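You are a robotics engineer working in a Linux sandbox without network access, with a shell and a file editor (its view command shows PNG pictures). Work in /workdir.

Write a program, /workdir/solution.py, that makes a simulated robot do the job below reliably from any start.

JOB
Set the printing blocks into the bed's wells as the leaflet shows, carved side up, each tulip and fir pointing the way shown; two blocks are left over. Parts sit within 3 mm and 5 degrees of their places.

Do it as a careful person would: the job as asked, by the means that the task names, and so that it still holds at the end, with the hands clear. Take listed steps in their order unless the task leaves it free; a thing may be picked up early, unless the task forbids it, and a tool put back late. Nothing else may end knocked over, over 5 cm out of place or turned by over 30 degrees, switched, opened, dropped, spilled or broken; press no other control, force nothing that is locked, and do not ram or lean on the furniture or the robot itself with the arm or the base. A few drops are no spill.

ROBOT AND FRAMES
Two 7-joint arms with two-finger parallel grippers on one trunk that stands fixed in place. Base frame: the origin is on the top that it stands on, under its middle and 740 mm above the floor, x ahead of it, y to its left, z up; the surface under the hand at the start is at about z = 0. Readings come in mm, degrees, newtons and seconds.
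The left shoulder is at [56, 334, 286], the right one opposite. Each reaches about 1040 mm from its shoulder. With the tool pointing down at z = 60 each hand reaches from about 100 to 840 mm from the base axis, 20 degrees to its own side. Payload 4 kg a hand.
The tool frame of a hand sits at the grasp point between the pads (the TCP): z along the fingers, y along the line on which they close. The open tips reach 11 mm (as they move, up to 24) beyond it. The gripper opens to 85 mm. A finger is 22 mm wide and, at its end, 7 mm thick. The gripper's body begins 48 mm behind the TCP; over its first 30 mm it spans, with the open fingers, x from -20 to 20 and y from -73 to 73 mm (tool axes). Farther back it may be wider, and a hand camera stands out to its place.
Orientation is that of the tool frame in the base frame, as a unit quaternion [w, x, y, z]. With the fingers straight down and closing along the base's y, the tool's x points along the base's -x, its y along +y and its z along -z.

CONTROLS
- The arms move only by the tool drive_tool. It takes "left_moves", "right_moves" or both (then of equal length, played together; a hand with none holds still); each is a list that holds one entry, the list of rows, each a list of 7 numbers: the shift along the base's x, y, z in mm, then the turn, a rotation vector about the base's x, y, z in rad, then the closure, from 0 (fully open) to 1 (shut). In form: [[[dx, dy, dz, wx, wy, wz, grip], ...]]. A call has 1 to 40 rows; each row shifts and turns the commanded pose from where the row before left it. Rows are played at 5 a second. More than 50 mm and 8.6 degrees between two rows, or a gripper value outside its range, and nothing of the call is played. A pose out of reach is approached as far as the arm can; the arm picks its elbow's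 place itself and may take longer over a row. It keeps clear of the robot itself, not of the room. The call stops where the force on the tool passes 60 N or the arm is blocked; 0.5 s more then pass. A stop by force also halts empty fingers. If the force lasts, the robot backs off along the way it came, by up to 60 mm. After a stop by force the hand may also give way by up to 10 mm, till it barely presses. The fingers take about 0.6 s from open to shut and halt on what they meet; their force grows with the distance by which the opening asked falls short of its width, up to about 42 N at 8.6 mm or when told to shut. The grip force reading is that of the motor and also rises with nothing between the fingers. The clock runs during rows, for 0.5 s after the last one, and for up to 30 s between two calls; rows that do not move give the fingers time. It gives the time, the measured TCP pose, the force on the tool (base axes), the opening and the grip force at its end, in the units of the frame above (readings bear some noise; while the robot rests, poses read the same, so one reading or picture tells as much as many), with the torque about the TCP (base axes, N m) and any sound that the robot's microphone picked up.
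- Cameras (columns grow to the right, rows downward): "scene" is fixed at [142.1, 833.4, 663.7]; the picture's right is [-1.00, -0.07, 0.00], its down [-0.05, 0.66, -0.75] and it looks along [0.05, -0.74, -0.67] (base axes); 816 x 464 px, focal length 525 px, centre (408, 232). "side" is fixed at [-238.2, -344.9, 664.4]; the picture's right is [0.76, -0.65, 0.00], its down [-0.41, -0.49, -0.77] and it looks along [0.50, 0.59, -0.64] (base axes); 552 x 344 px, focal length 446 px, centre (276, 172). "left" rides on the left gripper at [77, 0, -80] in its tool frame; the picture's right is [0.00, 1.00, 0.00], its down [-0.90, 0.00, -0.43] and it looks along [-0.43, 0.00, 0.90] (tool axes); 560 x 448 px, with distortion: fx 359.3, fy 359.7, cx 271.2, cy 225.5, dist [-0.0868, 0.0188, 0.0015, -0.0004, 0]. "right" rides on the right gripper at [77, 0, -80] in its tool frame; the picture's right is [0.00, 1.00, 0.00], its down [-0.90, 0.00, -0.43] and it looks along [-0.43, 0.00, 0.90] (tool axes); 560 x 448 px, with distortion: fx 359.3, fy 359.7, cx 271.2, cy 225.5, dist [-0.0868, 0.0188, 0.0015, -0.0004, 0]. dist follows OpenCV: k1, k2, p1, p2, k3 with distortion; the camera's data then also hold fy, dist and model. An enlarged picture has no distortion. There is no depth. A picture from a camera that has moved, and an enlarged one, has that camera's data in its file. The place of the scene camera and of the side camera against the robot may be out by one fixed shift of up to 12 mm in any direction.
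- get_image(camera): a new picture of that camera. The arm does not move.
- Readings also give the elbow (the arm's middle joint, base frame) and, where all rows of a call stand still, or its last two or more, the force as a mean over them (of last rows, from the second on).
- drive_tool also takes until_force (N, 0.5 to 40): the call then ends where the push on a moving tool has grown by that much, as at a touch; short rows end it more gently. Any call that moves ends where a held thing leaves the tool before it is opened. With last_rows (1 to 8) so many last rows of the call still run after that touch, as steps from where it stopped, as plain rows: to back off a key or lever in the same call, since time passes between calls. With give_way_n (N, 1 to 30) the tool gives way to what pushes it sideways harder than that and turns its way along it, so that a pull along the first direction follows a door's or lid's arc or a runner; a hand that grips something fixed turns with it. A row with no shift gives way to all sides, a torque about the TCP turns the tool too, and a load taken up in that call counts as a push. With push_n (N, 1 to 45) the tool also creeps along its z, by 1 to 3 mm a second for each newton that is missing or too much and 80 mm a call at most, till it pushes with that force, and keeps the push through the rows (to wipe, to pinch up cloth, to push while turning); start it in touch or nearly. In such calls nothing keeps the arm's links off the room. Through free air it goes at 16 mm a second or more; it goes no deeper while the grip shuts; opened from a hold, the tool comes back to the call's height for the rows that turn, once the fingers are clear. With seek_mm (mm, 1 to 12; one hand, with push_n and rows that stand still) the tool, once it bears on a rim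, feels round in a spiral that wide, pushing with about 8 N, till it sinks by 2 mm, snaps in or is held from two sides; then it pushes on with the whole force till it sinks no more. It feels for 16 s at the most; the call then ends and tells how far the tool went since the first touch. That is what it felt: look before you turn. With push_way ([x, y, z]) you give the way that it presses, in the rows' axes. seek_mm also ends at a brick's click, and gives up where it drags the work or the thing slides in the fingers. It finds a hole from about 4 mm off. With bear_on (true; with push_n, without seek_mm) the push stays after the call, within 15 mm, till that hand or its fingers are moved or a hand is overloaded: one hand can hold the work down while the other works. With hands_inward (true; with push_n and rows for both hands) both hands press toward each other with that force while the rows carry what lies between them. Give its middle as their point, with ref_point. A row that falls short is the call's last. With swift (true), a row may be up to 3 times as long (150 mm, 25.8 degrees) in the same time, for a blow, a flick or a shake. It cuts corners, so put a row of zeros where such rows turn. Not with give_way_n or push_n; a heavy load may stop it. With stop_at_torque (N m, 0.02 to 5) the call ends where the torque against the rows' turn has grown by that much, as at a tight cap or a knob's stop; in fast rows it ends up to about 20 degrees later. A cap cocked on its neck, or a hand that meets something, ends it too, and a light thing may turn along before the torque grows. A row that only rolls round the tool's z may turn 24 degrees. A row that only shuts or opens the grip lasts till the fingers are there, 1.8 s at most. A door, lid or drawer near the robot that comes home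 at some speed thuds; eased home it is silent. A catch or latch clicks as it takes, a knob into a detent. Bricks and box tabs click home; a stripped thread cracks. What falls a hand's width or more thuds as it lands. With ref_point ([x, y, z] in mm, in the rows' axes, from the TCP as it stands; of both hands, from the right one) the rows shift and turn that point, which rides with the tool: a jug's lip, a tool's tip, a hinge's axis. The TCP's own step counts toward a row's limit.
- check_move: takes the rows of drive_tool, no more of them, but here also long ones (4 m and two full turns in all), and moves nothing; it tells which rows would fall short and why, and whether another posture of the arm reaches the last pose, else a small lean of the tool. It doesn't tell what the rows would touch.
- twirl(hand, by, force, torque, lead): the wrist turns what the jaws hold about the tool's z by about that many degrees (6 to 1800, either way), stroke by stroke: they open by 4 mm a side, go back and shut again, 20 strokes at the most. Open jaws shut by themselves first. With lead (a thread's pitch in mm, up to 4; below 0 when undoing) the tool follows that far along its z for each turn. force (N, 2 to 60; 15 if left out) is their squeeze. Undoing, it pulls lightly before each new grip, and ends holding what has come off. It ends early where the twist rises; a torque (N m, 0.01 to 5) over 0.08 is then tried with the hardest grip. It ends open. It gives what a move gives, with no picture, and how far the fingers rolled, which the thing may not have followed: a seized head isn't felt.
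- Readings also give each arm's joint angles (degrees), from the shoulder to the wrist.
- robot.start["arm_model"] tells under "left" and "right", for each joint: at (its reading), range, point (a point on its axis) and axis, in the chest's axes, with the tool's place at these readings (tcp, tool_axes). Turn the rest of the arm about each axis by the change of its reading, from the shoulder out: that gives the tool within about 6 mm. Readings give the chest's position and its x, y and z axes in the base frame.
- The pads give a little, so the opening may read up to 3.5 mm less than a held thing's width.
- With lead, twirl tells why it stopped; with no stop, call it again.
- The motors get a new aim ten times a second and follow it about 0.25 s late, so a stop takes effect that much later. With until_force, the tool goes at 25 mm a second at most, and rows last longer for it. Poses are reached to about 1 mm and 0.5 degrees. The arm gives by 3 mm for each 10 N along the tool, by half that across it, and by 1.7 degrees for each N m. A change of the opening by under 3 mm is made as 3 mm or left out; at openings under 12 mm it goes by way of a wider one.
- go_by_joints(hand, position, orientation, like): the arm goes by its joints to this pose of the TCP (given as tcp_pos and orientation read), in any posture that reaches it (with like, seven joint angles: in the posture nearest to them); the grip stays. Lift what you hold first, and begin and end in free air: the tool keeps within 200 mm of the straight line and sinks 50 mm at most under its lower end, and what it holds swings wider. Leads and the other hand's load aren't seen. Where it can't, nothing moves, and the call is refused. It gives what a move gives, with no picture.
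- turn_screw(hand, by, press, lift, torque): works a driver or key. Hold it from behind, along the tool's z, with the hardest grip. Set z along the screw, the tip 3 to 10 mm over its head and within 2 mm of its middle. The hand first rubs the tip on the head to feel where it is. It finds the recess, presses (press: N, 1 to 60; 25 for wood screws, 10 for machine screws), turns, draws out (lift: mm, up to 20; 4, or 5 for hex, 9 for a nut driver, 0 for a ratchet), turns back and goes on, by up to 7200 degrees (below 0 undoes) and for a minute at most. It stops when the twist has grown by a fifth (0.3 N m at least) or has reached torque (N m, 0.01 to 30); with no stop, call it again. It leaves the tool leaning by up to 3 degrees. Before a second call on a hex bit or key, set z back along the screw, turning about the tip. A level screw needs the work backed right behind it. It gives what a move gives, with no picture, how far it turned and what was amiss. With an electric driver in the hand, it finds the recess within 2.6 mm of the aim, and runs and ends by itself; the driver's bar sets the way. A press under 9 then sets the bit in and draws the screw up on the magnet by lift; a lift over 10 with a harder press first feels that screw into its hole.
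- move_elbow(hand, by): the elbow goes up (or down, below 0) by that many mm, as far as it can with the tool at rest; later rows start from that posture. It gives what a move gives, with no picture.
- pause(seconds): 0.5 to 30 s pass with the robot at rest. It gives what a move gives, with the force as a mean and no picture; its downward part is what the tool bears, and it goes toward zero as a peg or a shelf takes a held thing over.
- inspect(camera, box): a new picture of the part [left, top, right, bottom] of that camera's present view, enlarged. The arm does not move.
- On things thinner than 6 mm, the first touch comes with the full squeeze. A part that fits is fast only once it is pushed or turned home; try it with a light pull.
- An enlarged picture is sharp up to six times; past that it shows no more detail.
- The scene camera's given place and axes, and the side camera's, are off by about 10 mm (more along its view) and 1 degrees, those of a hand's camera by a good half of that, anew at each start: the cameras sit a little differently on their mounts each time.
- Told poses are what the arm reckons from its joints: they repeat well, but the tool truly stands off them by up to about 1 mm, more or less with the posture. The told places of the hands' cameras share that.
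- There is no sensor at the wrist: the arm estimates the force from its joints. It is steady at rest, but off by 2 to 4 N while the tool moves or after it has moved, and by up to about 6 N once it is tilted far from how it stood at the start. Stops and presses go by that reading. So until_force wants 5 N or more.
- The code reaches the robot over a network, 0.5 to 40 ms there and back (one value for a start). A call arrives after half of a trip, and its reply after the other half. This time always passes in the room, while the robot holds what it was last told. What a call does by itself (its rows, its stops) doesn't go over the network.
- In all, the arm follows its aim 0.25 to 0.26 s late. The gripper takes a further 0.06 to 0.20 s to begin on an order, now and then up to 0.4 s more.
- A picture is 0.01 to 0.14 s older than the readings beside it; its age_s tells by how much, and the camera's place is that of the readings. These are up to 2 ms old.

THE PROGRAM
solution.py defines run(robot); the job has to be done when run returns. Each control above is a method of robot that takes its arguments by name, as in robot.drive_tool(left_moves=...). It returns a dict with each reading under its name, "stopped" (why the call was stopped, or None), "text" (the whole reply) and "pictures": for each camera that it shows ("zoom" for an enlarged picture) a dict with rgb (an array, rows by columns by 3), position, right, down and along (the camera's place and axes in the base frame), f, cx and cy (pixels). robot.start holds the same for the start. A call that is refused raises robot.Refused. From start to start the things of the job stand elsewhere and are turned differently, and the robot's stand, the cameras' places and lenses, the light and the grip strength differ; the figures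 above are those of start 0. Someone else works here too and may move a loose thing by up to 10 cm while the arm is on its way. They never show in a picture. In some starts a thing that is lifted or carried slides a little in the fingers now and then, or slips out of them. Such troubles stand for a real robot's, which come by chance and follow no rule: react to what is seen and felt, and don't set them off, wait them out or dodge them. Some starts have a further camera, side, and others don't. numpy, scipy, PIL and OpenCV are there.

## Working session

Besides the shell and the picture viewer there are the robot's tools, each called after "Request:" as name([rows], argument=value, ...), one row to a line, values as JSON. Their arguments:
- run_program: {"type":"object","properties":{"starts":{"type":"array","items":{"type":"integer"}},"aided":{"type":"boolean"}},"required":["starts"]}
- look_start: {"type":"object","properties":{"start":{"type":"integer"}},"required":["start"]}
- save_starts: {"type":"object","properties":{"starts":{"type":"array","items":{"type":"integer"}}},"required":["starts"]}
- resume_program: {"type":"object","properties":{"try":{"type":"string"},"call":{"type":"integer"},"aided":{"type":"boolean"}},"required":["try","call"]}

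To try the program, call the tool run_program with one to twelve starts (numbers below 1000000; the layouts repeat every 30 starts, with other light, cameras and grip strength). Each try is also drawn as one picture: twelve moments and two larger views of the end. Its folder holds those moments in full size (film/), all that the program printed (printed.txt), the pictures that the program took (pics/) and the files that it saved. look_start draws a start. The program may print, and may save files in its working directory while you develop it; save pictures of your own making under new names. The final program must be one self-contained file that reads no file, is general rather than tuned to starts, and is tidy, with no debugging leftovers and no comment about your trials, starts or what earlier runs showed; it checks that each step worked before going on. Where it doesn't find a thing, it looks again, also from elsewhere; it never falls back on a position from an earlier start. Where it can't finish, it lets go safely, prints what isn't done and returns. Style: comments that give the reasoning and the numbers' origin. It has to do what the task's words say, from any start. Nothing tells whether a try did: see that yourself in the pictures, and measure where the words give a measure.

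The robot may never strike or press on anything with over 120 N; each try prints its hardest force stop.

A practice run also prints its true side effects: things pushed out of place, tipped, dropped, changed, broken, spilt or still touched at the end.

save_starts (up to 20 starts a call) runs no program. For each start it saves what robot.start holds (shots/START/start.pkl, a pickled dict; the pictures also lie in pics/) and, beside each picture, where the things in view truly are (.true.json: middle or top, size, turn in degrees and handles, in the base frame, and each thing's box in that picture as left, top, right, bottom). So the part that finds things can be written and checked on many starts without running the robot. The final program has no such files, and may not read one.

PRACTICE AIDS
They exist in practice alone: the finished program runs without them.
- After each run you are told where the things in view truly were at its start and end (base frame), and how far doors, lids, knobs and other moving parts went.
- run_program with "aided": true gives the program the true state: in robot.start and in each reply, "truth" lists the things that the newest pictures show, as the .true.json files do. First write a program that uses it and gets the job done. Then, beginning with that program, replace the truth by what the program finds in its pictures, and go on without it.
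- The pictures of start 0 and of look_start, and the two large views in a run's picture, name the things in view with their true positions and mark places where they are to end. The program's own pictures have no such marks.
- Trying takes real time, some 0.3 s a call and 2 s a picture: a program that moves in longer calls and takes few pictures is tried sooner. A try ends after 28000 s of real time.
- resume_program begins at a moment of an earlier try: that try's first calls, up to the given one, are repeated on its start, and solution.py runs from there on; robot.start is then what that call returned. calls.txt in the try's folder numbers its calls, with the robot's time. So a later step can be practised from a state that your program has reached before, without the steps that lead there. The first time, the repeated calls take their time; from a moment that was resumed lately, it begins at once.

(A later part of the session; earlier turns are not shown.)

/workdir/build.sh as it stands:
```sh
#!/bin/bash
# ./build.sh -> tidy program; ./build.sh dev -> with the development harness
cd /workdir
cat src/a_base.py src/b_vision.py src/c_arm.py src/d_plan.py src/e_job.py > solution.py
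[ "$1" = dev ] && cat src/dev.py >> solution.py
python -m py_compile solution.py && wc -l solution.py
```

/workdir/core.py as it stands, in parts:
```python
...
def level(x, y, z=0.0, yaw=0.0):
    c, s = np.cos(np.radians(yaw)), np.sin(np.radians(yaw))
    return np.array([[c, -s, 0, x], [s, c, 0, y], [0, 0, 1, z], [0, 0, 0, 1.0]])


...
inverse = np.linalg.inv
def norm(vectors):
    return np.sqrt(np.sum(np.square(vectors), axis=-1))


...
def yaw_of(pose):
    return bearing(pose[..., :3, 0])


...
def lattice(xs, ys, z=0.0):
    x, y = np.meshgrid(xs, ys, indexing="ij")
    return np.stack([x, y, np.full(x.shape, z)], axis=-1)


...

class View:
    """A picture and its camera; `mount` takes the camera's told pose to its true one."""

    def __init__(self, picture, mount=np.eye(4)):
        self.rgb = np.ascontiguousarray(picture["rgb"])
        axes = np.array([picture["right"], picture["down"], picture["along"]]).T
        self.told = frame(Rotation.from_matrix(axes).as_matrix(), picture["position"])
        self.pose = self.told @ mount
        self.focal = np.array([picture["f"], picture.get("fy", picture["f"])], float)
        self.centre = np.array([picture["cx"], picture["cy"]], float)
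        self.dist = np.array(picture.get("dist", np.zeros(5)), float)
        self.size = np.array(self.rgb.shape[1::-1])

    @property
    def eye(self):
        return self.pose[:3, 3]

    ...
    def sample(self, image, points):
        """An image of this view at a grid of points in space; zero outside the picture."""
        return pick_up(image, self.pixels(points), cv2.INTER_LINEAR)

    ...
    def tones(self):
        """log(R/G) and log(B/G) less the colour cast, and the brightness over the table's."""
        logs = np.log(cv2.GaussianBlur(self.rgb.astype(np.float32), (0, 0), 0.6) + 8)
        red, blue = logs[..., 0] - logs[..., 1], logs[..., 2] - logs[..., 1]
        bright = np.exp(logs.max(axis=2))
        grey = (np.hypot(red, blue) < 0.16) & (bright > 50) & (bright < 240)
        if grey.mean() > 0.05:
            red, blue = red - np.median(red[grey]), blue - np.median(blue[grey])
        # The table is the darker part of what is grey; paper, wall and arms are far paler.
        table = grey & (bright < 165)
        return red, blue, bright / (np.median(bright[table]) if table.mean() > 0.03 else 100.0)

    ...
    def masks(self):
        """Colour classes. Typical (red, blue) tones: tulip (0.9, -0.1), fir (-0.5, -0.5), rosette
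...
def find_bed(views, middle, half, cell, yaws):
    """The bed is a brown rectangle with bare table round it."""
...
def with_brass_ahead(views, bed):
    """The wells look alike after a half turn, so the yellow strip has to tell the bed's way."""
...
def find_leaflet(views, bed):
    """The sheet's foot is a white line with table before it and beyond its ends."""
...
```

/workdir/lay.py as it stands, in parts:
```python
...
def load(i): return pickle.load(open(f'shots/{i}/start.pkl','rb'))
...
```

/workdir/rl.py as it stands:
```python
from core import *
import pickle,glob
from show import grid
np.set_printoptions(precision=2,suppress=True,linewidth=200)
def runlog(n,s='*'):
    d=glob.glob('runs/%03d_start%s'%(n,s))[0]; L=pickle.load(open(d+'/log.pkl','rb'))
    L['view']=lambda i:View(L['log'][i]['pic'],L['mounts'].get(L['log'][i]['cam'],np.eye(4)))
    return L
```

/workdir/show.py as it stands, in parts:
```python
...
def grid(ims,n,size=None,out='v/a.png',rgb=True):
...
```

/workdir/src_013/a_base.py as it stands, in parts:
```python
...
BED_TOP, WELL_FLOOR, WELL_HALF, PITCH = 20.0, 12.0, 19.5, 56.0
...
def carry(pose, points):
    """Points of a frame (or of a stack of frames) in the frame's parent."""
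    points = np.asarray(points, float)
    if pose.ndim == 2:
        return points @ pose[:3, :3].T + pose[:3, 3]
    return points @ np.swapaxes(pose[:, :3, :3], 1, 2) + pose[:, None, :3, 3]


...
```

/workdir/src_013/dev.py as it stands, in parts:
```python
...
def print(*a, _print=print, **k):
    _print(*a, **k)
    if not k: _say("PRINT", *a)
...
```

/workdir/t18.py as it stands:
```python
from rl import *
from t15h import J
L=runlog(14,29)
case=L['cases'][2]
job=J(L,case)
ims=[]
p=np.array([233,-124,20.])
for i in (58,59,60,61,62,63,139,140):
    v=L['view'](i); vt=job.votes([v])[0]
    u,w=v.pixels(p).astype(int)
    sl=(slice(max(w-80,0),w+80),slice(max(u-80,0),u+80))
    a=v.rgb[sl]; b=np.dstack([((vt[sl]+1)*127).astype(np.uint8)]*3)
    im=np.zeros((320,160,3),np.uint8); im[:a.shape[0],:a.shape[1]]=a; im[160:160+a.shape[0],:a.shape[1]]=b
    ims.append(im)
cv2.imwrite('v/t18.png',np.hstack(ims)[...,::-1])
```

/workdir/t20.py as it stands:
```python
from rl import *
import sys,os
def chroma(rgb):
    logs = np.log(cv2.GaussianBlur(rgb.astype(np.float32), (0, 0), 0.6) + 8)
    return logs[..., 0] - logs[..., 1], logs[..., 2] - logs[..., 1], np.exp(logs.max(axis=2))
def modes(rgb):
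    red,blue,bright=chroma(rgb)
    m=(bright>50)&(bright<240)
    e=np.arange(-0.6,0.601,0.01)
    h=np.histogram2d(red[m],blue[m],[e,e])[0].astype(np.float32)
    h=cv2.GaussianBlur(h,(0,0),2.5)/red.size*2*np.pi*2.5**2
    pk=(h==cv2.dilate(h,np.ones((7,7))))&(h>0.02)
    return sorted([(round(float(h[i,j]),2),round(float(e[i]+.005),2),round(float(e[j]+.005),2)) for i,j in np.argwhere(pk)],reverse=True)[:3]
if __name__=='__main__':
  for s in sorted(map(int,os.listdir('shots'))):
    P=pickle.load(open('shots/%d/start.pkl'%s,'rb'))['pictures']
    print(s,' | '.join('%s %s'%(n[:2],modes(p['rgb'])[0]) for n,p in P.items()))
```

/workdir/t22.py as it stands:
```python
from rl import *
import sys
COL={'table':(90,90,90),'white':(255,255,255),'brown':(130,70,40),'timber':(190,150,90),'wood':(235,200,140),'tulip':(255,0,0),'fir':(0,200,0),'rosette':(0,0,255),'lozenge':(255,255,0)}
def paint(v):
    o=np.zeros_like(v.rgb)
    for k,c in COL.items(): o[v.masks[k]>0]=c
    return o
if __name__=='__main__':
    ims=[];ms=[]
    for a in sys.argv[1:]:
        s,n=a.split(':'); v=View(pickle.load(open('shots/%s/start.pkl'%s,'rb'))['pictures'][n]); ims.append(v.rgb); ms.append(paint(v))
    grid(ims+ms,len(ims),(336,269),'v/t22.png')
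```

View /workdir/v/t22.png

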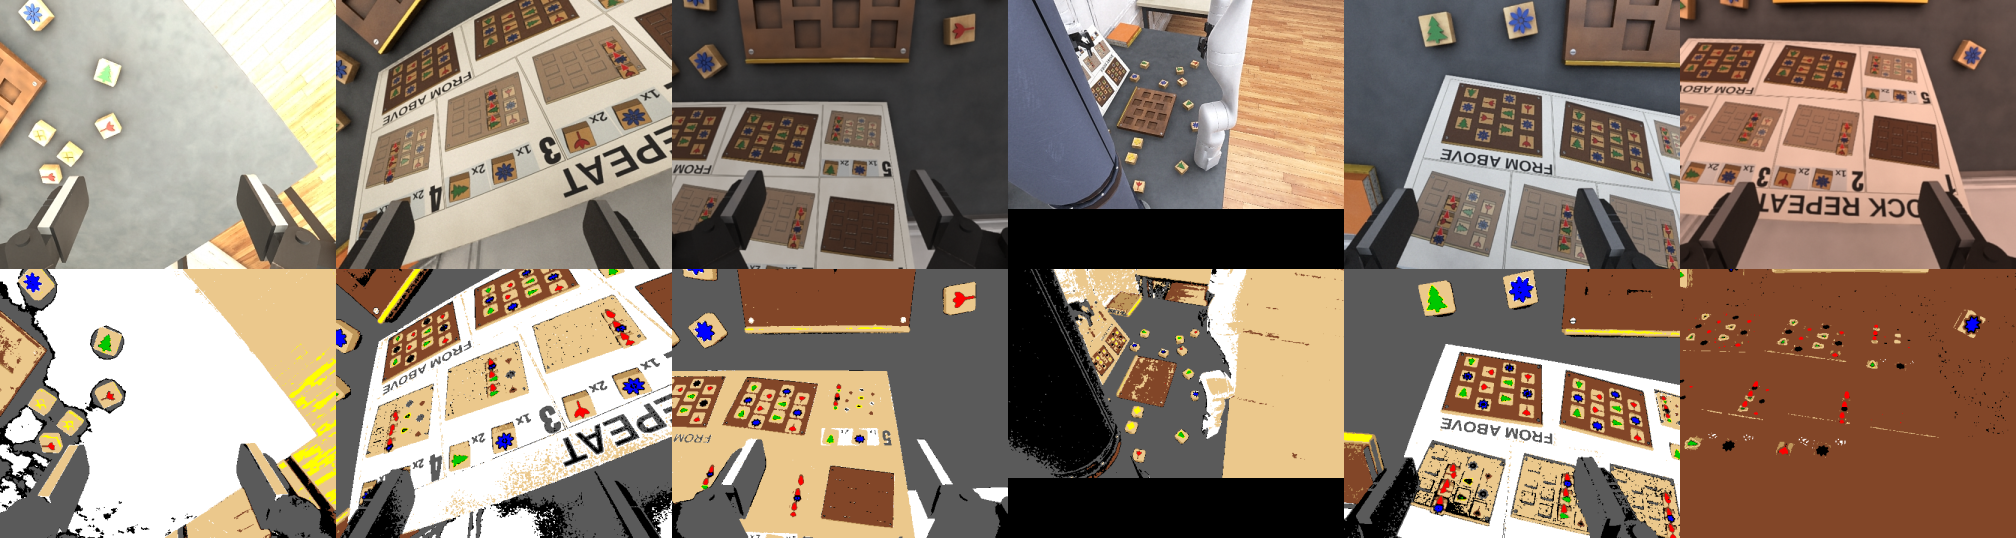

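```bash
cd /workdir && cat > t23.py <<'E'
from t20 import *
def old(red,blue,bright):
    grey = (np.hypot(red, blue) < 0.16) & (bright > 50) & (bright < 240)
    return (np.median(red[grey]),np.median(blue[grey])) if grey.mean()>0.05 else (0,0)
def new(red,blue,bright,sig=0.12,rad=0.16,blur=4):
    lit=(bright > 50) & (bright < 240)
    e=np.arange(-0.405,0.41,0.01); c=(e[1:]+e[:-1])/2
    h=cv2.GaussianBlur(np.histogram2d(red[lit],blue[lit],[e,e])[0],(0,0),blur)*np.exp(-(c[:,None]**2+c**2)/2/sig**2)
    i,j=np.unravel_index(h.argmax(),h.shape)
    grey=lit&(np.hypot(red-c[i],blue-c[j])<rad)
    return np.median(red[grey]),np.median(blue[grey])
def wide(red,blue,bright):
    for rad in (0.16,0.24,0.32):
        grey = (np.hypot(red, blue) < rad) & (bright > 50) & (bright < 240)
        if grey.mean()>0.1: break
    return np.median(red[grey]),np.median(blue[grey])
M={'old':old,'new':new,'new r.1':lambda *a:new(*a,rad=0.1),'new s.08':lambda *a:new(*a,sig=0.08,rad=0.1),'wide':wide}
res={k:[] for k in M}; shifts=[(0,0),(0.12,-0.08),(-0.1,0.1)]
out={}
for d in sorted(glob.glob('runs/01[034]_start*'))[::2]+['runs/014_start29']:
    if not os.path.exists(d+'/log.pkl'): continue
    L=pickle.load(open(d+'/log.pkl','rb'))['log']
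    for cam in('left','right'):
        pics=[(i,chroma(l['pic']['rgb'])) for i,l in enumerate(L) if l['cam']==cam][:40]
        if len(pics)<5: continue
        ref=np.median([new(*c,rad=0.1) for _,c in pics],axis=0)
        for sh in shifts:
            # re-cast to a chosen absolute cast
            add=np.array(sh)-ref if any(sh) else np.zeros(2)
            for k,f in M.items():
                for i,(r,b,br) in pics:
                    out.setdefault((sh,k),[]).append((float(norm(np.array(f(r[::2,::2]+add[0],b[::2,::2]+add[1],br[::2,::2]))-ref-add)),d[5:],i))
for k,v in out.items():
    e=np.array([x[0] for x in v]); print(k,len(e),'pct 50/90/99/max',np.percentile(e,[50,90,99,100]).round(3).tolist(),'>0.06:',(e>0.06).sum(),[(x[1],x[2]) for x in sorted(v)[-2:]])
E
time python t23.py 2>&1 | grep -v -i warn
```

```text
((0, 0), 'old') 726 pct 50/90/99/max [0.003, 0.025, 0.207, 0.207] >0.06: 45 [('014_start29', 147), ('014_start29', 148)]
((0, 0), 'new') 726 pct 50/90/99/max [0.003, 0.01, 0.049, 0.064] >0.06: 1 [('010_start28', 9), ('013_start11', 9)]
((0, 0), 'new r.1') 726 pct 50/90/99/max [0.003, 0.008, 0.043, 0.063] >0.06: 1 [('010_start28', 9), ('013_start11', 9)]
((0, 0), 'new s.08') 726 pct 50/90/99/max [0.003, 0.008, 0.043, 0.063] >0.06: 1 [('010_start28', 9), ('013_start11', 9)]
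((0, 0), 'wide') 726 pct 50/90/99/max [0.003, 0.011, 0.057, 0.129] >0.06: 5 [('013_start23', 21), ('014_start29', 34)]
((0.12, -0.08), 'old') 726 pct 50/90/99/max [0.004, 0.007, 0.012, 0.016] >0.06: 0 [('010_start2', 24), ('014_start3', 16)]
((0.12, -0.08), 'new') 726 pct 50/90/99/max [0.003, 0.01, 0.046, 0.063] >0.06: 1 [('010_start28', 9), ('013_start11', 9)]
((0.12, -0.08), 'new r.1') 726 pct 50/90/99/max [0.003, 0.008, 0.043, 0.063] >0.06: 1 [('010_start28', 9), ('013_start11', 9)]
((0.12, -0.08), 'new s.08') 726 pct 50/90/99/max [0.003, 0.008, 0.026, 0.063] >0.06: 1 [('013_start14', 9), ('013_start11', 9)]
((0.12, -0.08), 'wide') 726 pct 50/90/99/max [0.004, 0.008, 0.013, 0.025] >0.06: 0 [('010_start2', 30), ('014_start3', 32)]
((-0.1, 0.1), 'old') 726 pct 50/90/99/max [0.007, 0.08, 0.188, 0.22] >0.06: 103 [('013_start11', 23), ('010_start1', 23)]
((-0.1, 0.1), 'new') 726 pct 50/90/99/max [0.003, 0.02, 0.259, 0.291] >0.06: 47 [('010_start1', 23), ('013_start17', 35)]
((-0.1, 0.1), 'new r.1') 726 pct 50/90/99/max [0.003, 0.016, 0.249, 0.269] >0.06: 46 [('013_start21', 27), ('013_start17', 35)]
((-0.1, 0.1), 'new s.08') 726 pct 50/90/99/max [0.003, 0.193, 0.246, 0.256] >0.06: 97 [('013_start21', 27), ('013_start17', 35)]
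((-0.1, 0.1), 'wide') 726 pct 50/90/99/max [0.007, 0.08, 0.188, 0.22] >0.06: 103 [('013_start11', 23), ('010_start1', 23)]
real	1m7.365s
user	1m6.199s
sys	0m1.167s
```

```bash
cd /workdir && grep -n "View(" src/*.py fake.py && cat > t24.py <<'E'
from t20 import *
def mode(red,blue,bright,sig,blur):
    lit=(bright > 50) & (bright < 240)
    e=np.arange(-0.405,0.41,0.01); c=(e[1:]+e[:-1])/2
    h=cv2.GaussianBlur(np.histogram2d(red[lit],blue[lit],[e,e])[0],(0,0),blur)*np.exp(-(c[:,None]**2+c**2)/2/sig**2)
    return c[list(np.unravel_index(h.argmax(),h.shape))]
out={}
for s in sorted(map(int,os.listdir('shots'))):
    P=pickle.load(open('shots/%d/start.pkl'%s,'rb'))['pictures']
    for n,p in P.items():
        r,b,br=[x[::2,::2] for x in chroma(p['rgb'])]
        ref=mode(r,b,br,0.25,3)
        for sh in [(0,0),(0.21,-0.08),(-0.1,0.1),(-0.15,0.15),(0.15,-0.2),(0.1,0.15)]:
            add=np.array(sh)-ref if any(sh) else np.zeros(2)
            for sig,blur in((0.2,3),(0.3,3),(9,3)):
                out.setdefault((n in('left','right'),sh,sig,blur),[]).append((round(float(norm(mode(r+add[0],b+add[1],br,sig,blur)-ref-add)),2),s,n[:2]))
for k,v in sorted(out.items()):
    e=np.array([x[0] for x in v]); print(k,'>0.06:',(e>0.06).sum(),'>0.1:',(e>0.1).sum(),sorted(v)[-2:])
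E
time python t24.py
```

```text
src/c_arm.py:144:        self.eye = inverse(self.pose) @ View(robot.start["pictures"][name]).told
src/c_arm.py:453:        return View(self.robot.get_image(camera=self.name)["pictures"][self.name], self.mount)
src/c_arm.py:459:        return View(self.robot.inspect(camera=self.name, box=box)["pictures"]["zoom"], self.mount)
src/e_job.py:36:        return [View(self.robot.get_image(camera=name)["pictures"][name])
src/e_job.py:72:        views = [View(picture) for picture in self.robot.start["pictures"].values()]
(False, (-0.15, 0.15), 0.2, 3) >0.06: 0 >0.1: 0 [(0.03, 1016, 'si'), (0.03, 1020, 'si')]
(False, (-0.15, 0.15), 0.3, 3) >0.06: 0 >0.1: 0 [(0.01, 1096, 'si'), (0.01, 1097, 'sc')]
(False, (-0.15, 0.15), 9, 3) >0.06: 1 >0.1: 1 [(0.01, 1099, 'si'), (0.14, 1009, 'si')]
(False, (-0.1, 0.1), 0.2, 3) >0.06: 0 >0.1: 0 [(0.01, 1097, 'si'), (0.03, 1016, 'si')]
(False, (-0.1, 0.1), 0.3, 3) >0.06: 0 >0.1: 0 [(0.01, 1096, 'si'), (0.01, 1097, 'sc')]
(False, (-0.1, 0.1), 9, 3) >0.06: 1 >0.1: 1 [(0.01, 1099, 'si'), (0.14, 1009, 'si')]
(False, (0, 0), 0.2, 3) >0.06: 0 >0.1: 0 [(0.01, 1093, 'sc'), (0.01, 1096, 'sc')]
(False, (0, 0), 0.3, 3) >0.06: 0 >0.1: 0 [(0.01, 1080, 'si'), (0.01, 1083, 'si')]
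(False, (0, 0), 9, 3) >0.06: 1 >0.1: 1 [(0.01, 1099, 'si'), (0.14, 1009, 'si')]
(False, (0.1, 0.15), 0.2, 3) >0.06: 0 >0.1: 0 [(0.01, 1099, 'sc'), (0.01, 1099, 'si')]
(False, (0.1, 0.15), 0.3, 3) >0.06: 0 >0.1: 0 [(0.01, 1097, 'sc'), (0.01, 1099, 'si')]
(False, (0.1, 0.15), 9, 3) >0.06: 1 >0.1: 1 [(0.01, 1099, 'si'), (0.14, 1009, 'si')]
(False, (0.15, -0.2), 0.2, 3) >0.06: 1 >0.1: 1 [(0.06, 1004, 'sc'), (0.16, 1009, 'si')]
(False, (0.15, -0.2), 0.3, 3) >0.06: 1 >0.1: 1 [(0.01, 1099, 'si'), (0.15, 1009, 'si')]
(False, (0.15, -0.2), 9, 3) >0.06: 1 >0.1: 1 [(0.01, 1099, 'si'), (0.14, 1009, 'si')]
(False, (0.21, -0.08), 0.2, 3) >0.06: 1 >0.1: 1 [(0.06, 1004, 'sc'), (0.15, 1009, 'si')]
(False, (0.21, -0.08), 0.3, 3) >0.06: 1 >0.1: 1 [(0.01, 1099, 'si'), (0.15, 1009, 'si')]
(False, (0.21, -0.08), 9, 3) >0.06: 1 >0.1: 1 [(0.01, 1099, 'si'), (0.14, 1009, 'si')]
(True, (-0.15, 0.15), 0.2, 3) >0.06: 1 >0.1: 0 [(0.04, 60, 'ri'), (0.09, 1020, 'ri')]
(True, (-0.15, 0.15), 0.3, 3) >0.06: 0 >0.1: 0 [(0.01, 1098, 'le'), (0.02, 16, 'le')]
(True, (-0.15, 0.15), 9, 3) >0.06: 0 >0.1: 0 [(0.01, 1096, 'ri'), (0.01, 1099, 'le')]
(True, (-0.1, 0.1), 0.2, 3) >0.06: 0 >0.1: 0 [(0.03, 15, 'le'), (0.04, 16, 'le')]
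(True, (-0.1, 0.1), 0.3, 3) >0.06: 0 >0.1: 0 [(0.01, 1097, 'ri'), (0.02, 16, 'le')]
(True, (-0.1, 0.1), 9, 3) >0.06: 0 >0.1: 0 [(0.01, 1096, 'ri'), (0.01, 1099, 'le')]
(True, (0, 0), 0.2, 3) >0.06: 0 >0.1: 0 [(0.01, 1094, 'ri'), (0.01, 1099, 'ri')]
(True, (0, 0), 0.3, 3) >0.06: 0 >0.1: 0 [(0.01, 1016, 'ri'), (0.01, 1073, 'le')]
(True, (0, 0), 9, 3) >0.06: 0 >0.1: 0 [(0.01, 1096, 'ri'), (0.01, 1099, 'le')]
(True, (0.1, 0.15), 0.2, 3) >0.06: 0 >0.1: 0 [(0.02, 15, 'le'), (0.02, 16, 'le')]
(True, (0.1, 0.15), 0.3, 3) >0.06: 0 >0.1: 0 [(0.01, 1098, 'le'), (0.01, 1099, 'le')]
(True, (0.1, 0.15), 9, 3) >0.06: 0 >0.1: 0 [(0.01, 1096, 'ri'), (0.01, 1099, 'le')]
(True, (0.15, -0.2), 0.2, 3) >0.06: 0 >0.1: 0 [(0.03, 1049, 'le'), (0.04, 1009, 'le')]
(True, (0.15, -0.2), 0.3, 3) >0.06: 0 >0.1: 0 [(0.01, 1097, 'le'), (0.01, 1099, 'le')]
(True, (0.15, -0.2), 9, 3) >0.06: 0 >0.1: 0 [(0.01, 1096, 'ri'), (0.01, 1099, 'le')]
(True, (0.21, -0.08), 0.2, 3) >0.06: 0 >0.1: 0 [(0.03, 20, 'le'), (0.03, 1049, 'le')]
(True, (0.21, -0.08), 0.3, 3) >0.06: 0 >0.1: 0 [(0.01, 1098, 'ri'), (0.01, 1099, 'le')]
(True, (0.21, -0.08), 9, 3) >0.06: 0 >0.1: 0 [(0.01, 1096, 'ri'), (0.01, 1099, 'le')]
real	0m48.955s
user	0m48.484s
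sys	0m0.595s
```

```bash
cd /workdir && grep -n "class Arm" -A42 src/c_arm.py && grep -n "def look" -B1 -A32 src/c_arm.py
```

```text
131:class Arm:
132-    """One arm: its reach, its routes, its gripper and its camera."""
133-
134-    def __init__(self, robot, name, readings, room):
135-        self.robot, self.name, self.readings, self.room = robot, name, readings, room
136-        self.other = None
137-        self.model = {key: np.array(value) for key, value in robot.start["arm_model"][name].items()}
138-        self.chest = frame(np.transpose(robot.start["chest axes"]), robot.start["chest position"])
139-        foot, shoulder = carry(self.chest, self.model["point"][:2])
140-        self.shoulder = np.array([*foot[:2], shoulder[2]])
141-        self.column = [(self.shoulder * [1, 1, 0], self.shoulder, 46),
142-                       (self.shoulder - [0, 0, 25], self.shoulder + [0, 0, 15], 62)]
143-        # The camera's told place on the tool, and the correction that calibration finds for it.
144-        self.eye = inverse(self.pose) @ View(robot.start["pictures"][name]).told
145-        self.mount = np.eye(4)
146-        self.bed = None  # as this arm reckons it: the two differ by up to 2 mm
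147-        self.closure, self.loaded = 0.0, False
148-        self.dice = np.random.default_rng(0)
149-
150-    def reading(self, key):
151-        return self.readings[f"{self.name}_{key}"]
152-
153-    @property
154-    def pose(self):
155-        rotation = Rotation.from_quat(np.roll(self.reading("orientation"), -1))
156-        return frame(rotation.as_matrix(), self.reading("tcp_pos"))
157-
158-    # -- The arm with its elbow on top --
159-
160-    def states_of(self, poses):
161-        wrist = carry(poses, [(0, 0, -WRIST_TO_TCP)])[:, 0] - self.shoulder
162-        heading, lean, roll = Rotation.from_matrix(poses[:, :3, :3] @ DOWN).as_euler("ZYX", degrees=True).T
163-        return np.column_stack([bearing(wrist), norm(wrist[:, :2]), poses[:, 2, 3],
164-                                wrap(heading - bearing(wrist)), lean, roll])
165-
166-    def poses_of(self, states):
167-        azimuth, radius, height, spin, lean, roll = states.T
168-        rotations = turn("ZYX", np.column_stack([azimuth + spin, lean, roll])) @ DOWN
169-        outward = np.column_stack([np.cos(np.radians(azimuth)), np.sin(np.radians(azimuth))])
170-        places = self.shoulder[:2] + radius[:, None] * outward + WRIST_TO_TCP * rotations[:, :2, 2]
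171-        return frame(rotations, np.column_stack([places, height]))
172-
173-    def wrist_and_elbow(self, poses):
451-
452:    def look(self):
453-        return View(self.robot.get_image(camera=self.name)["pictures"][self.name], self.mount)
454-
455-    def zoom(self, view, points):
456-        """An enlarged picture of the part of the present view that holds these points."""
457-        pixels = np.clip(view.pixels(points), 0, view.size)
458-        box = [int(value) for value in (*pixels.min(axis=0), *pixels.max(axis=0))]
459-        return View(self.robot.inspect(camera=self.name, box=box)["pictures"]["zoom"], self.mount)
460-
461-    def tool_in(self, view):
462-        """The tool's pose at the moment of a picture."""
463-        return view.told @ inverse(self.eye)
464-
465-    def in_sight(self, eyes, points):
466-        """Where neither the robot's trunk nor the leaflet stands between eyes and points."""
467-        rays = np.array([eyes + share * (points - eyes) for share in np.linspace(0, 0.9, 12)])
468-        trunk = from_rods(rays, MAST + self.column + self.other.column)
469-        return np.minimum(trunk, self.room.from_leaflet(rays)).min(axis=0) > 8
470-
471-    def viewpoints(self, point, distance):
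472-        """Free tool poses that show a point a little above the middle, where no finger hides it."""
473-        rotations = turn("ZY", list(product(range(0, 360, 15), (-55, -40, -25, -12, 0, 12)))) @ DOWN
474-        aim = carry(self.eye, distance * unit(np.array([0, -0.15, 1])))
475-        poses = frame(rotations, point - rotations @ aim)
476-        return poses[(self.comfort(poses) == 0) & self.in_sight((poses @ self.eye)[:, :3, 3], point)]
477-
478-
```

```bash
cd /workdir && cp -r src src_014 && python - <<'E'
import re
p='src/b_vision.py'; s=open(p).read()
s=s.replace('''class View:
    """A picture and its camera; `mount` takes the camera's told pose to its true one."""

    def __init__(self, picture, mount=np.eye(4)):
        self.rgb = np.ascontiguousarray(picture["rgb"])
''','''def tints(rgb):
    """Each pixel's log(R/G) and log(B/G), which shade leaves alone, and its brightness."""
    logs = np.log(cv2.GaussianBlur(rgb.astype(np.float32), (0, 0), 0.6) + 8)
    return logs[..., 0] - logs[..., 1], logs[..., 2] - logs[..., 1], np.exp(logs.max(axis=2))


def colour_cast(rgb):
    """The commonest tint, faint ones preferred. In a wide view it is that of the table or the paper."""
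    red, blue, bright = tints(rgb)
    lit = (bright > 50) & (bright < 240)
    counts, edges, _ = np.histogram2d(red[lit], blue[lit], 80, [(-0.4, 0.4)] * 2)
    choices = lattice(edges[1:] - 0.005, edges[1:] - 0.005)[..., :2]
    weight = cv2.GaussianBlur(counts, (0, 0), 3) * np.exp(-0.5 * (norm(choices) / 0.3) ** 2)
    return choices[np.unravel_index(weight.argmax(), weight.shape)]


class View:
    """A picture and its camera; `mount` takes the camera's told pose to its true one.

    A close view may show little that is grey, so it takes the camera's `cast` from a wide one.
    """

    def __init__(self, picture, mount=np.eye(4), cast=None):
        self.rgb = np.ascontiguousarray(picture["rgb"])
        self.cast = colour_cast(self.rgb) if cast is None else cast
''')
s=s.replace('''        logs = np.log(cv2.GaussianBlur(self.rgb.astype(np.float32), (0, 0), 0.6) + 8)
        red, blue = logs[..., 0] - logs[..., 1], logs[..., 2] - logs[..., 1]
        bright = np.exp(logs.max(axis=2))
        grey = (np.hypot(red, blue) < 0.16) & (bright > 50) & (bright < 240)
''','''        red, blue, bright = tints(self.rgb)
        red -= self.cast[0]
        blue -= self.cast[1]
        grey = (np.hypot(red, blue) < 0.13) & (bright > 50) & (bright < 240)
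''')
open(p,'w').write(s)
p='src/c_arm.py'; s=open(p).read()
s=s.replace('''        # The camera's told place on the tool, and the correction that calibration finds for it.
        self.eye = inverse(self.pose) @ View(robot.start["pictures"][name]).told
        self.mount = np.eye(4)
''','''        first = View(robot.start["pictures"][name])
        self.cast = first.cast
        # The camera's told place on the tool, and the correction that calibration finds for it.
        self.eye = inverse(self.pose) @ first.told
        self.mount = np.eye(4)
''')
s=s.replace('["pictures"][self.name], self.mount)','["pictures"][self.name], self.mount, self.cast)').replace('["pictures"]["zoom"], self.mount)','["pictures"]["zoom"], self.mount, self.cast)')
open(p,'w').write(s)
p='rl.py'; s=open(p).read()
s=s.replace("""    L['view']=lambda i:View(L['log'][i]['pic'],L['mounts'].get(L['log'][i]['cam'],np.eye(4)))""",
"""    P=pickle.load(open('shots/%s/start.pkl'%d.split('start')[1],'rb'))['pictures']; C={n:colour_cast(p['rgb']) for n,p in P.items()}
    L['view']=lambda i:View(L['log'][i]['pic'],L['mounts'].get(L['log'][i]['cam'],np.eye(4)),C[L['log'][i]['cam']])""")
open(p,'w').write(s)
E
./build.sh && cp solution.py core.py && python lint.py; python t18.py; python t22.py 33:left 1030:left 1005:left 1009:side 1020:right 29:left
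python - <<'E'
import cv2,numpy as np
a=cv2.imread('v/t18.png'); b=cv2.imread('v/t22.png'); b=cv2.resize(b,(1280,int(b.shape[0]*1280/b.shape[1])),interpolation=cv2.INTER_AREA)
cv2.imwrite('v/t25.png',np.vstack([a,b]))
E
cat fake.py | head -80
```

```text
1906 solution.py
used once: []
[] []
# kinematic stand-in for the robot, with perception taken from the truth
import sys,time,pickle,numpy as np,cv2
import core
from core import *
from lay import load,things
np.set_printoptions(precision=0,suppress=True,linewidth=220)
beds=pickle.load(open('beds.pkl','rb')); beds[12]=level(392,246,0,-45)
PAT=[('tulip', 0), ('rosette', 0), ('tulip', 180), ('fir', 90), ('fir', 270), ('rosette', 0), ('rosette', 0), ('tulip', 270), ('tulip', 90), ('fir', 180), ('rosette', 0), ('fir', 0)]
class Refused(Exception): pass
class Fake:
    Refused=Refused
    def __init__(s,i,verbose=False):
        s.start=load(i); s.verbose=verbose; s.clock=0; s.calls=0; s.checks=0
        T=things(i%30); L=[t for t in T if t['name']=='leaflet'][0]
        s.leaflet=level(*L['centre'][:2],0,L['yaw']+90)@level(-96,0); s.bed=beds[i%30]
        s.blocks=[]
        for b in T:
            if 'block' in b['name'] and not any(norm(o.pose[:2,3]-b['centre'][:2])<20 for o in s.blocks): s.blocks.append(Block(b['name'].split()[0],level(*b['centre'][:2],0,b['yaw']+90),0))
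        s.room=Room(); s.room.bed=s.bed; s.room.leaflet=s.leaflet; s.room.margin=0
        s.r={k:v for k,v in s.start.items() if k!='pictures'}
        s.arm={n:Arm(s,n,s.r,s.room) for n in('left','right')}; s.arm['left'].other=s.arm['right']; s.arm['right'].other=s.arm['left']
        s.q={n:np.array(s.r[n+'_joint angles'],float) for n in s.arm}; s.held={n:None for n in s.arm}
        s.worst={'room':999,'arms':999,'swivel':0}; s.notes=[]
        for n in s.arm: s.update(n)
    def update(s,n):
        T,pts,_=s.arm[n].kinematics(s.q[n])
        s.r[n+'_tcp_pos']=T[:3,3].tolist(); s.r[n+'_orientation']=np.roll(Rotation.from_matrix(T[:3,:3]).as_quat(),1).tolist()
        s.r[n+'_joint angles']=s.q[n].tolist(); s.r[n+'_elbow']=pts[3].tolist()
        if s.held[n]: s.held[n][0].pose=T@s.held[n][1]
    def ik(s,n,q,pose,its=3):
        for _ in range(its):
            T,p,a=s.arm[n].kinematics(q); J=np.vstack([np.cross(a,T[:3,3]-p).T/1000,a.T])
            e=np.r_[(pose[:3,3]-T[:3,3])/1000,cv2.Rodrigues(pose[:3,:3]@T[:3,:3].T)[0][:,0]]
            q=q+np.degrees(J.T@np.linalg.solve(J@J.T+1e-5*np.eye(6),e))
        return q
    def fault(s,n,q,pose):
        a=s.arm[n]; T,p,_=a.kinematics(q); R=a.model['range']
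        if norm(T[:3,3]-pose[:3,3])>2: return 'reach'
        if (q<R[:,0]).any() or (q>R[:,1]).any(): return 'joint %s'%q
        B=a.balls(T[None],[p[3]])
        if (from_rods(B,MAST+a.other.column)-RADII).min()<-SQUEEZE/2-3: return 'trunk'
        if (from_rods(B[:,:len(HAND)],a.column)-HAND[:,3]).min()<-SQUEEZE/2-3: return 'own'
        if from_balls(B,a.other.present_balls())[0]<0: return 'other arm'
    def play(s,n,rows,commit):
        a=s.arm[n]; pose=a.pose; q=s.q[n]
        assert 1<=len(rows)<=40
        for k,row in enumerate(rows):
            if commit and (norm(np.array(row[:3]))>50 or norm(np.array(row[3:6]))>np.radians(8.6)): raise Refused('row too long')
            steps=max(1,int(norm(np.array(row[:3]))/30),int(norm(np.array(row[3:6]))/0.1))
            for _ in range(steps):
                pose=frame(Rotation.from_rotvec(np.array(row[3:6])/steps).as_matrix()@pose[:3,:3],pose[:3,3]+np.array(row[:3])/steps)
                q=s.ik(n,q,pose); f=s.fault(n,q,pose)
                if f: return 'row %d %s'%(k,f)
                if commit: s.q[n]=q; s.update(n); s.watch(n)
    def watch(s,n):
        a=s.arm[n]; B=a.present_balls(); g,ab=s.room.gaps(B)
        s.worst['room']=min(s.worst['room'],g.min()); s.worst['arms']=min(s.worst['arms'],from_balls(B,a.other.present_balls())[0]); s.worst['swivel']=max(s.worst['swivel'],a.swivel())
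    def say(s,*a):
        if s.verbose: print('%5.0f'%s.clock,*a)
    def reply(s,stopped=None): s.calls+=1; return dict(s.r,stopped=stopped,text='',clock=s.clock)
    def check_move(s,**k):
        (key,(rows,)),=k.items(); f=s.play(key.split('_')[0],rows,False); s.checks+=1
        if f: s.say('  CHECK',key,f)
        return {'text':'fall short' if f else 'ok'}
    def drive_tool(s,**k):
        key=[x for x in k if x.endswith('_moves')][0]; n=key.split('_')[0]; rows=k[key][0]; a=s.arm[n]
        if 'until_force' in k and s.held[n]: rows=rows+[[0,0,3,0,0,0,1]]
        f=s.play(n,rows,True); s.clock+=0.2*len(rows)+0.6
        if f: s.notes.append('blocked '+f)
        g=rows[-1][6]
        if g<1 and s.held[n]: P=s.held[n][0].pose; s.held[n][0].pose=level(*P[:2,3],12*over_bed(s.bed,P[:3,3]),yaw_of(P))
        if g<1: s.held[n]=None; s.r[n+'_gripper_width']=85*(1-g)
        elif not s.held[n]:
            b=min(s.blocks,key=lambda b:norm(carry(b.pose,(0,0,12))-carry(a.pose,(0,0,16))))
            ok=norm(carry(b.pose,(0,0,12))-carry(a.pose,(0,0,16)))<20
            s.held[n]=(b,inverse(a.pose)@b.pose) if ok else None; s.r[n+'_gripper_width']=38 if ok else 0
        if len(rows)>4: s.say('  drive',n,len(rows),a.states_of(a.pose[None])[0],'q',s.q[n],'sw %.0f'%a.swivel(),f or '')
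        return s.reply(f)
    def move_elbow(s,hand,by):
        a=s.arm[hand]; pose=a.pose; z0=s.r[hand+'_elbow'][2]; s.clock+=2
```

View /workdir/v/t25.png

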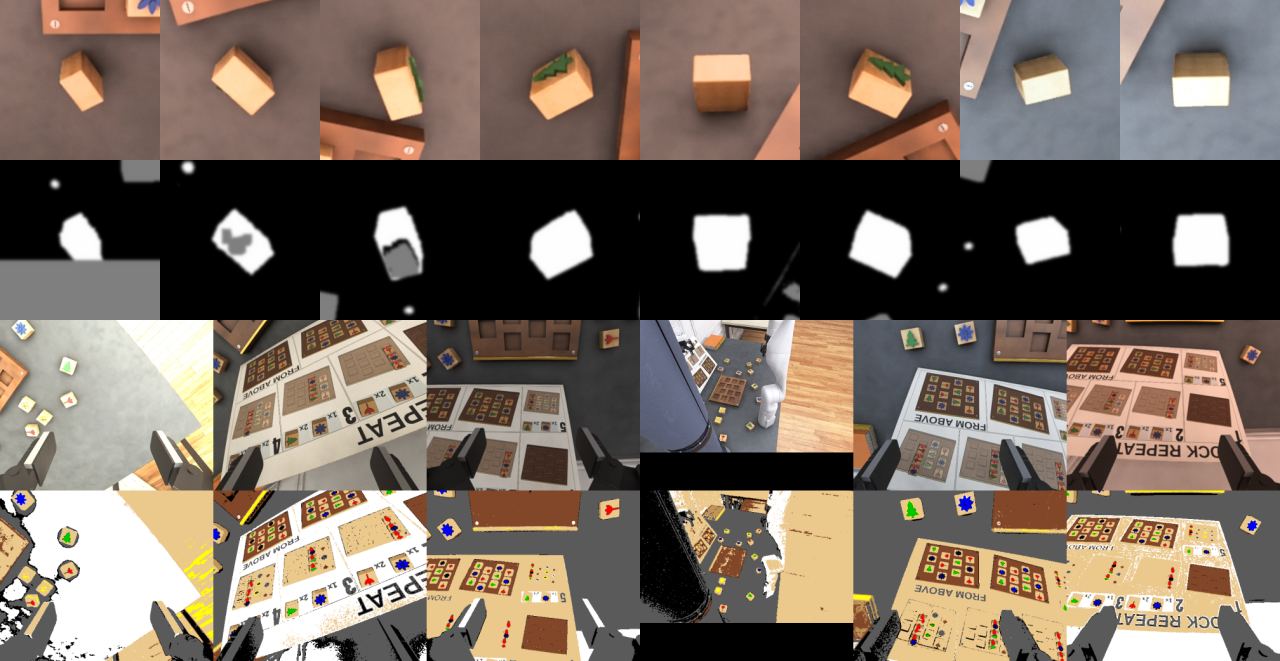

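```bash
cd /workdir && cat > t26.py <<'E'
from core import *
import pickle,os,sys,json,glob
beds=pickle.load(open('beds.pkl','rb')); beds[12]=level(392,246,0,-45)
S=sorted(map(int,os.listdir('shots')))[int(sys.argv[1])::2]
worst=[]
for s in S:
    P=pickle.load(open('shots/%d/start.pkl'%s,'rb'))['pictures']
    T=[t for f in glob.glob('shots/%d/pics/*.true.json'%s) for t in (lambda j:j if isinstance(j,list) else j.get('things',j))(json.load(open(f)))]
    L=[t for t in T if t['name']=='leaflet'][0]; leaf=level(*L['centre'][:2],0,L['yaw']+90)@level(-96,0)
    V={n:View(p) for n,p in P.items()}
    for names in (list(V),[n for n in V if n!='side']):
        views=[V[n] for n in names]
        bed=with_brass_ahead(views, find_bed(views, (500, 0), 500, 6, np.arange(-90, 90, 4)))
        lf=find_leaflet(views,bed)
        e=inverse(beds[s%30])@bed; f=inverse(leaf)@lf
        print(s,len(names),'%.0f %.0f %.0f %.0f'%(norm(e[:2,3]),abs(yaw_of(e)),norm(f[:2,3]),abs(yaw_of(f))),flush=True)
E
nproc; (timeout 570 python t26.py 0 > g1.txt 2>&1 & timeout 570 python t26.py 1 > g2.txt 2>&1; wait); cat g1.txt g2.txt | wc -l; for k in 3 4 5 6; do echo col $k; cat g1.txt g2.txt | sort -k$k -n | tail -5; done
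```

```text
2
272
col 3
1003 3 57 4 17 1
1016 3 59 88 242 77
1076 3 70 92 326 97
12 3 73 1 4 0
1082 3 85 100 407 79
col 4
1073 3 25 92 176 79
1076 3 70 92 326 97
1010 4 25 96 40 91
1052 3 12 96 140 93
1082 3 85 100 407 79
col 5
1076 3 70 92 326 97
1019 4 54 88 367 85
1082 3 85 100 407 79
1092 3 23 91 412 80
1027 4 6 92 420 118
col 6
1010 4 25 96 40 91
1052 3 12 96 140 93
1082 4 30 88 184 93
1076 3 70 92 326 97
1027 4 6 92 420 118
```

```bash
cd /workdir && cat g1.txt g2.txt | awk '$4>10 || $3>40 || $5>30 || $6>8 {print $0, "  layout", $1%30}' | sort -n
```

```text
1 4 0 0 35 2   layout 1
3 3 0 0 35 0   layout 3
3 4 0 0 35 0   layout 3
10 3 0 0 39 0   layout 10
12 3 73 1 4 0   layout 12
19 3 22 8 33 0   layout 19
19 4 0 0 42 2   layout 19
24 4 8 0 44 3   layout 24
25 3 42 84 195 84   layout 25
27 3 6 0 34 0   layout 27
27 4 0 0 55 2   layout 27
61 4 6 0 31 2   layout 1
1003 3 57 4 17 1   layout 13
1003 4 42 4 25 1   layout 13
1010 4 25 96 40 91   layout 20
1013 3 19 0 60 1   layout 23
1013 4 6 4 59 1   layout 23
1014 3 52 0 9 1   layout 24
1016 3 59 88 242 77   layout 26
1017 3 6 0 31 0   layout 27
1017 4 12 0 65 0   layout 27
1018 3 36 0 37 0   layout 28
1019 4 54 88 367 85   layout 29
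1024 3 12 88 228 63   layout 4
1027 4 6 92 420 118   layout 7
1044 3 43 0 23 1   layout 24
1044 4 13 0 33 1   layout 24
1046 3 42 4 15 1   layout 26
1046 4 42 4 7 1   layout 26
1050 3 18 88 264 58   layout 0
1052 3 12 96 140 93   layout 2
1053 3 22 0 35 0   layout 3
1057 4 6 0 74 2   layout 7
1058 3 30 92 59 85   layout 8
1063 3 48 4 10 1   layout 13
1063 4 44 0 8 1   layout 13
1065 3 38 88 49 89   layout 15
1072 3 25 4 31 2   layout 22
1073 3 25 92 176 79   layout 23
1076 3 70 92 326 97   layout 26
1076 4 30 4 70 5   layout 26
1077 3 42 4 5 0   layout 27
1077 4 42 0 34 0   layout 27
1082 3 85 100 407 79   layout 2
1082 4 30 88 184 93   layout 2
1090 3 12 4 50 0   layout 10
1092 3 23 91 412 80   layout 12
1092 4 15 5 78 0   layout 12
1099 3 22 0 33 4   layout 19
```

```bash
cd /workdir && sed -n 1,100p src/a_base.py && cat > t27.py <<'E'
from rl import *
import sys
beds=pickle.load(open('beds.pkl','rb')); beds[12]=level(392,246,0,-45)
ims=[]
for s in map(int,sys.argv[1:]):
    P=pickle.load(open('shots/%d/start.pkl'%s,'rb'))['pictures']; V={n:View(p) for n,p in P.items()}
    g=carry(beds[s%30],lattice(np.arange(300,-220,-3.),np.arange(260,-260,-3.),BED_TOP))
    row=[]
    for n in('scene','side','left','right'):
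        v=V[n]; a=v.sample(v.rgb,g).copy(); m=v.sample(v.masks['brown'],g)>0.5
        c,_=cv2.findContours(m.astype(np.uint8),cv2.RETR_LIST,cv2.CHAIN_APPROX_NONE); cv2.drawContours(a,[k for k in c if len(k)>12],-1,(0,255,255),1)
        row.append(a)
    ims+=row
grid(ims,8,None,'v/t27.png')
E
python t27.py 1010 1019 1027 1082 1016 1076 1092 1003
```

```text
"""Set the printing blocks into the bed's wells as the leaflet shows.

The program finds the bed and the leaflet, reads the leaflet's FROM ABOVE panel, and fills the
wells column by column, the order of the leaflet's steps. A well has only 0.5 mm of play a side,
so each hand camera is first calibrated on the bed, and block and well are measured in one picture
just before the block goes in. A block that no single grasp can take to its well is first moved to
a free spot. Lengths are in mm, angles in degrees, poses are 4 x 4 matrices in the base frame.
"""
from collections import namedtuple
from contextlib import suppress
from dataclasses import dataclass
from functools import cached_property, lru_cache
from itertools import islice, product

import cv2
import numpy as np
from scipy.optimize import least_squares
from scipy.spatial.transform import Rotation, Slerp

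# ---- The things of the job, as measured in calibrated close-ups and by touch ----

# Block frame: origin in the middle of the bottom face, x the way the motif points, z up.
BLOCK_HALF, BODY_TOP, MOTIF_MIDDLE, MOTIF_TOP = 19.0, 23.0, 24.5, 26.0
# Left half of each motif's outline, from its tip back; two motifs repeat theirs round the middle.
HALF_OUTLINE = {
    "tulip": [(15.9, 0), (15.0, 1.15), (12.9, 2.35), (10.4, 3.15), (8.6, 3.4), (11.2, 6.65),
              (12.25, 9.05), (12.3, 10.35), (11.1, 10.7), (8.2, 10.15), (4.7, 8.45), (2.1, 6.4),
              (0.15, 3.85), (-1.1, 1.35), (-15.9, 1.35)],
    "fir": [(16.3, 0), (5.4, 7.0), (5.4, 3.5), (-3.1, 10.9), (-3.1, 4.9), (-12.0, 14.9),
            (-12.0, 2.05), (-16.5, 2.05)],
    "rosette": [(15.95, 0), (15.3, 1.05), (13.55, 2.1), (11.2, 2.85), (8.5, 2.85), (5.8, 2.05),
                (4.3, 1.05), (3.6, 0)],
    "lozenge": [(15.7, 0), (8.8, 6.9), (1.9, 0)],
}
REPEATS = {"tulip": 1, "fir": 1, "rosette": 8, "lozenge": 4}
# The colour channel in which a motif is darkest against the pale wood.
MOTIF_CHANNEL = {"tulip": 1, "fir": 0, "rosette": 0, "lozenge": 2}
# A quarter turn leaves these motifs as they are.
FOURFOLD = ("rosette", "lozenge")

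# Bed frame: origin on the table under the middle of the wells, x toward the brass strip.
BED_TOP, WELL_FLOOR, WELL_HALF, PITCH = 20.0, 12.0, 19.5, 56.0
BED_BACK, BED_FRONT, BED_SIDE = -104.0, 110.0, 125.0
# Four columns of three from left to right, every second one dropped by half a pitch.
WELLS = [((1.25 - row - column % 2 / 2) * PITCH, (1.5 - column) * PITCH)
         for column in range(4) for row in range(3)]
# The wall stands some 465 mm behind the bed's middle, and a picture frame juts out from it.
WALL = 430.0
TABLE_BACK, TABLE_SIDE = -385.0, 700.0  # the table's edges on the robot's side, and left and right

# Leaflet frame: origin in the middle of the sheet's foot, x away from the reader, z up.
SHEET_HALF, SHEET_LENGTH, SHEET_SLANT, LEAFLET_DEPTH = 210.0, 306.0, 60.0, 193.0
PANEL = (66.0, -124.0)  # middle of the FROM ABOVE panel: up the sheet, and to the left


class Trouble(Exception):
    """A step has not worked; the text says which."""


class Astray(Exception):
    """A block is neither in the fingers nor at a known place; the text says why."""


# ---- Poses ----

def turn(axes, degrees):
    return Rotation.from_euler(axes, degrees, degrees=True).as_matrix()


def frame(rotation=np.eye(3), position=(0.0, 0.0, 0.0)):
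    """A pose, or a stack of them."""
    rotation, position = np.asarray(rotation), np.asarray(position)
    pose = np.zeros(np.broadcast_shapes(rotation.shape[:-2], position.shape[:-1]) + (4, 4))
    pose[..., :3, :3], pose[..., :3, 3], pose[..., 3, 3] = rotation, position, 1.0
    return pose


def level(x, y, z=0.0, yaw=0.0):
    c, s = np.cos(np.radians(yaw)), np.sin(np.radians(yaw))
    return np.array([[c, -s, 0, x], [s, c, 0, y], [0, 0, 1, z], [0, 0, 0, 1.0]])


def nudge(six):
    """The pose of a shift and a rotation vector in degrees."""
    return frame(Rotation.from_rotvec(six[..., 3:], degrees=True).as_matrix(), six[..., :3])


def raised(pose, by):
    return level(0, 0, by) @ pose


def carry(pose, points):
    """Points of a frame (or of a stack of frames) in the frame's parent."""
    points = np.asarray(points, float)
    if pose.ndim == 2:
        return points @ pose[:3, :3].T + pose[:3, 3]
    return points @ np.swapaxes(pose[:, :3, :3], 1, 2) + pose[:, None, :3, 3]


inverse = np.linalg.inv
```

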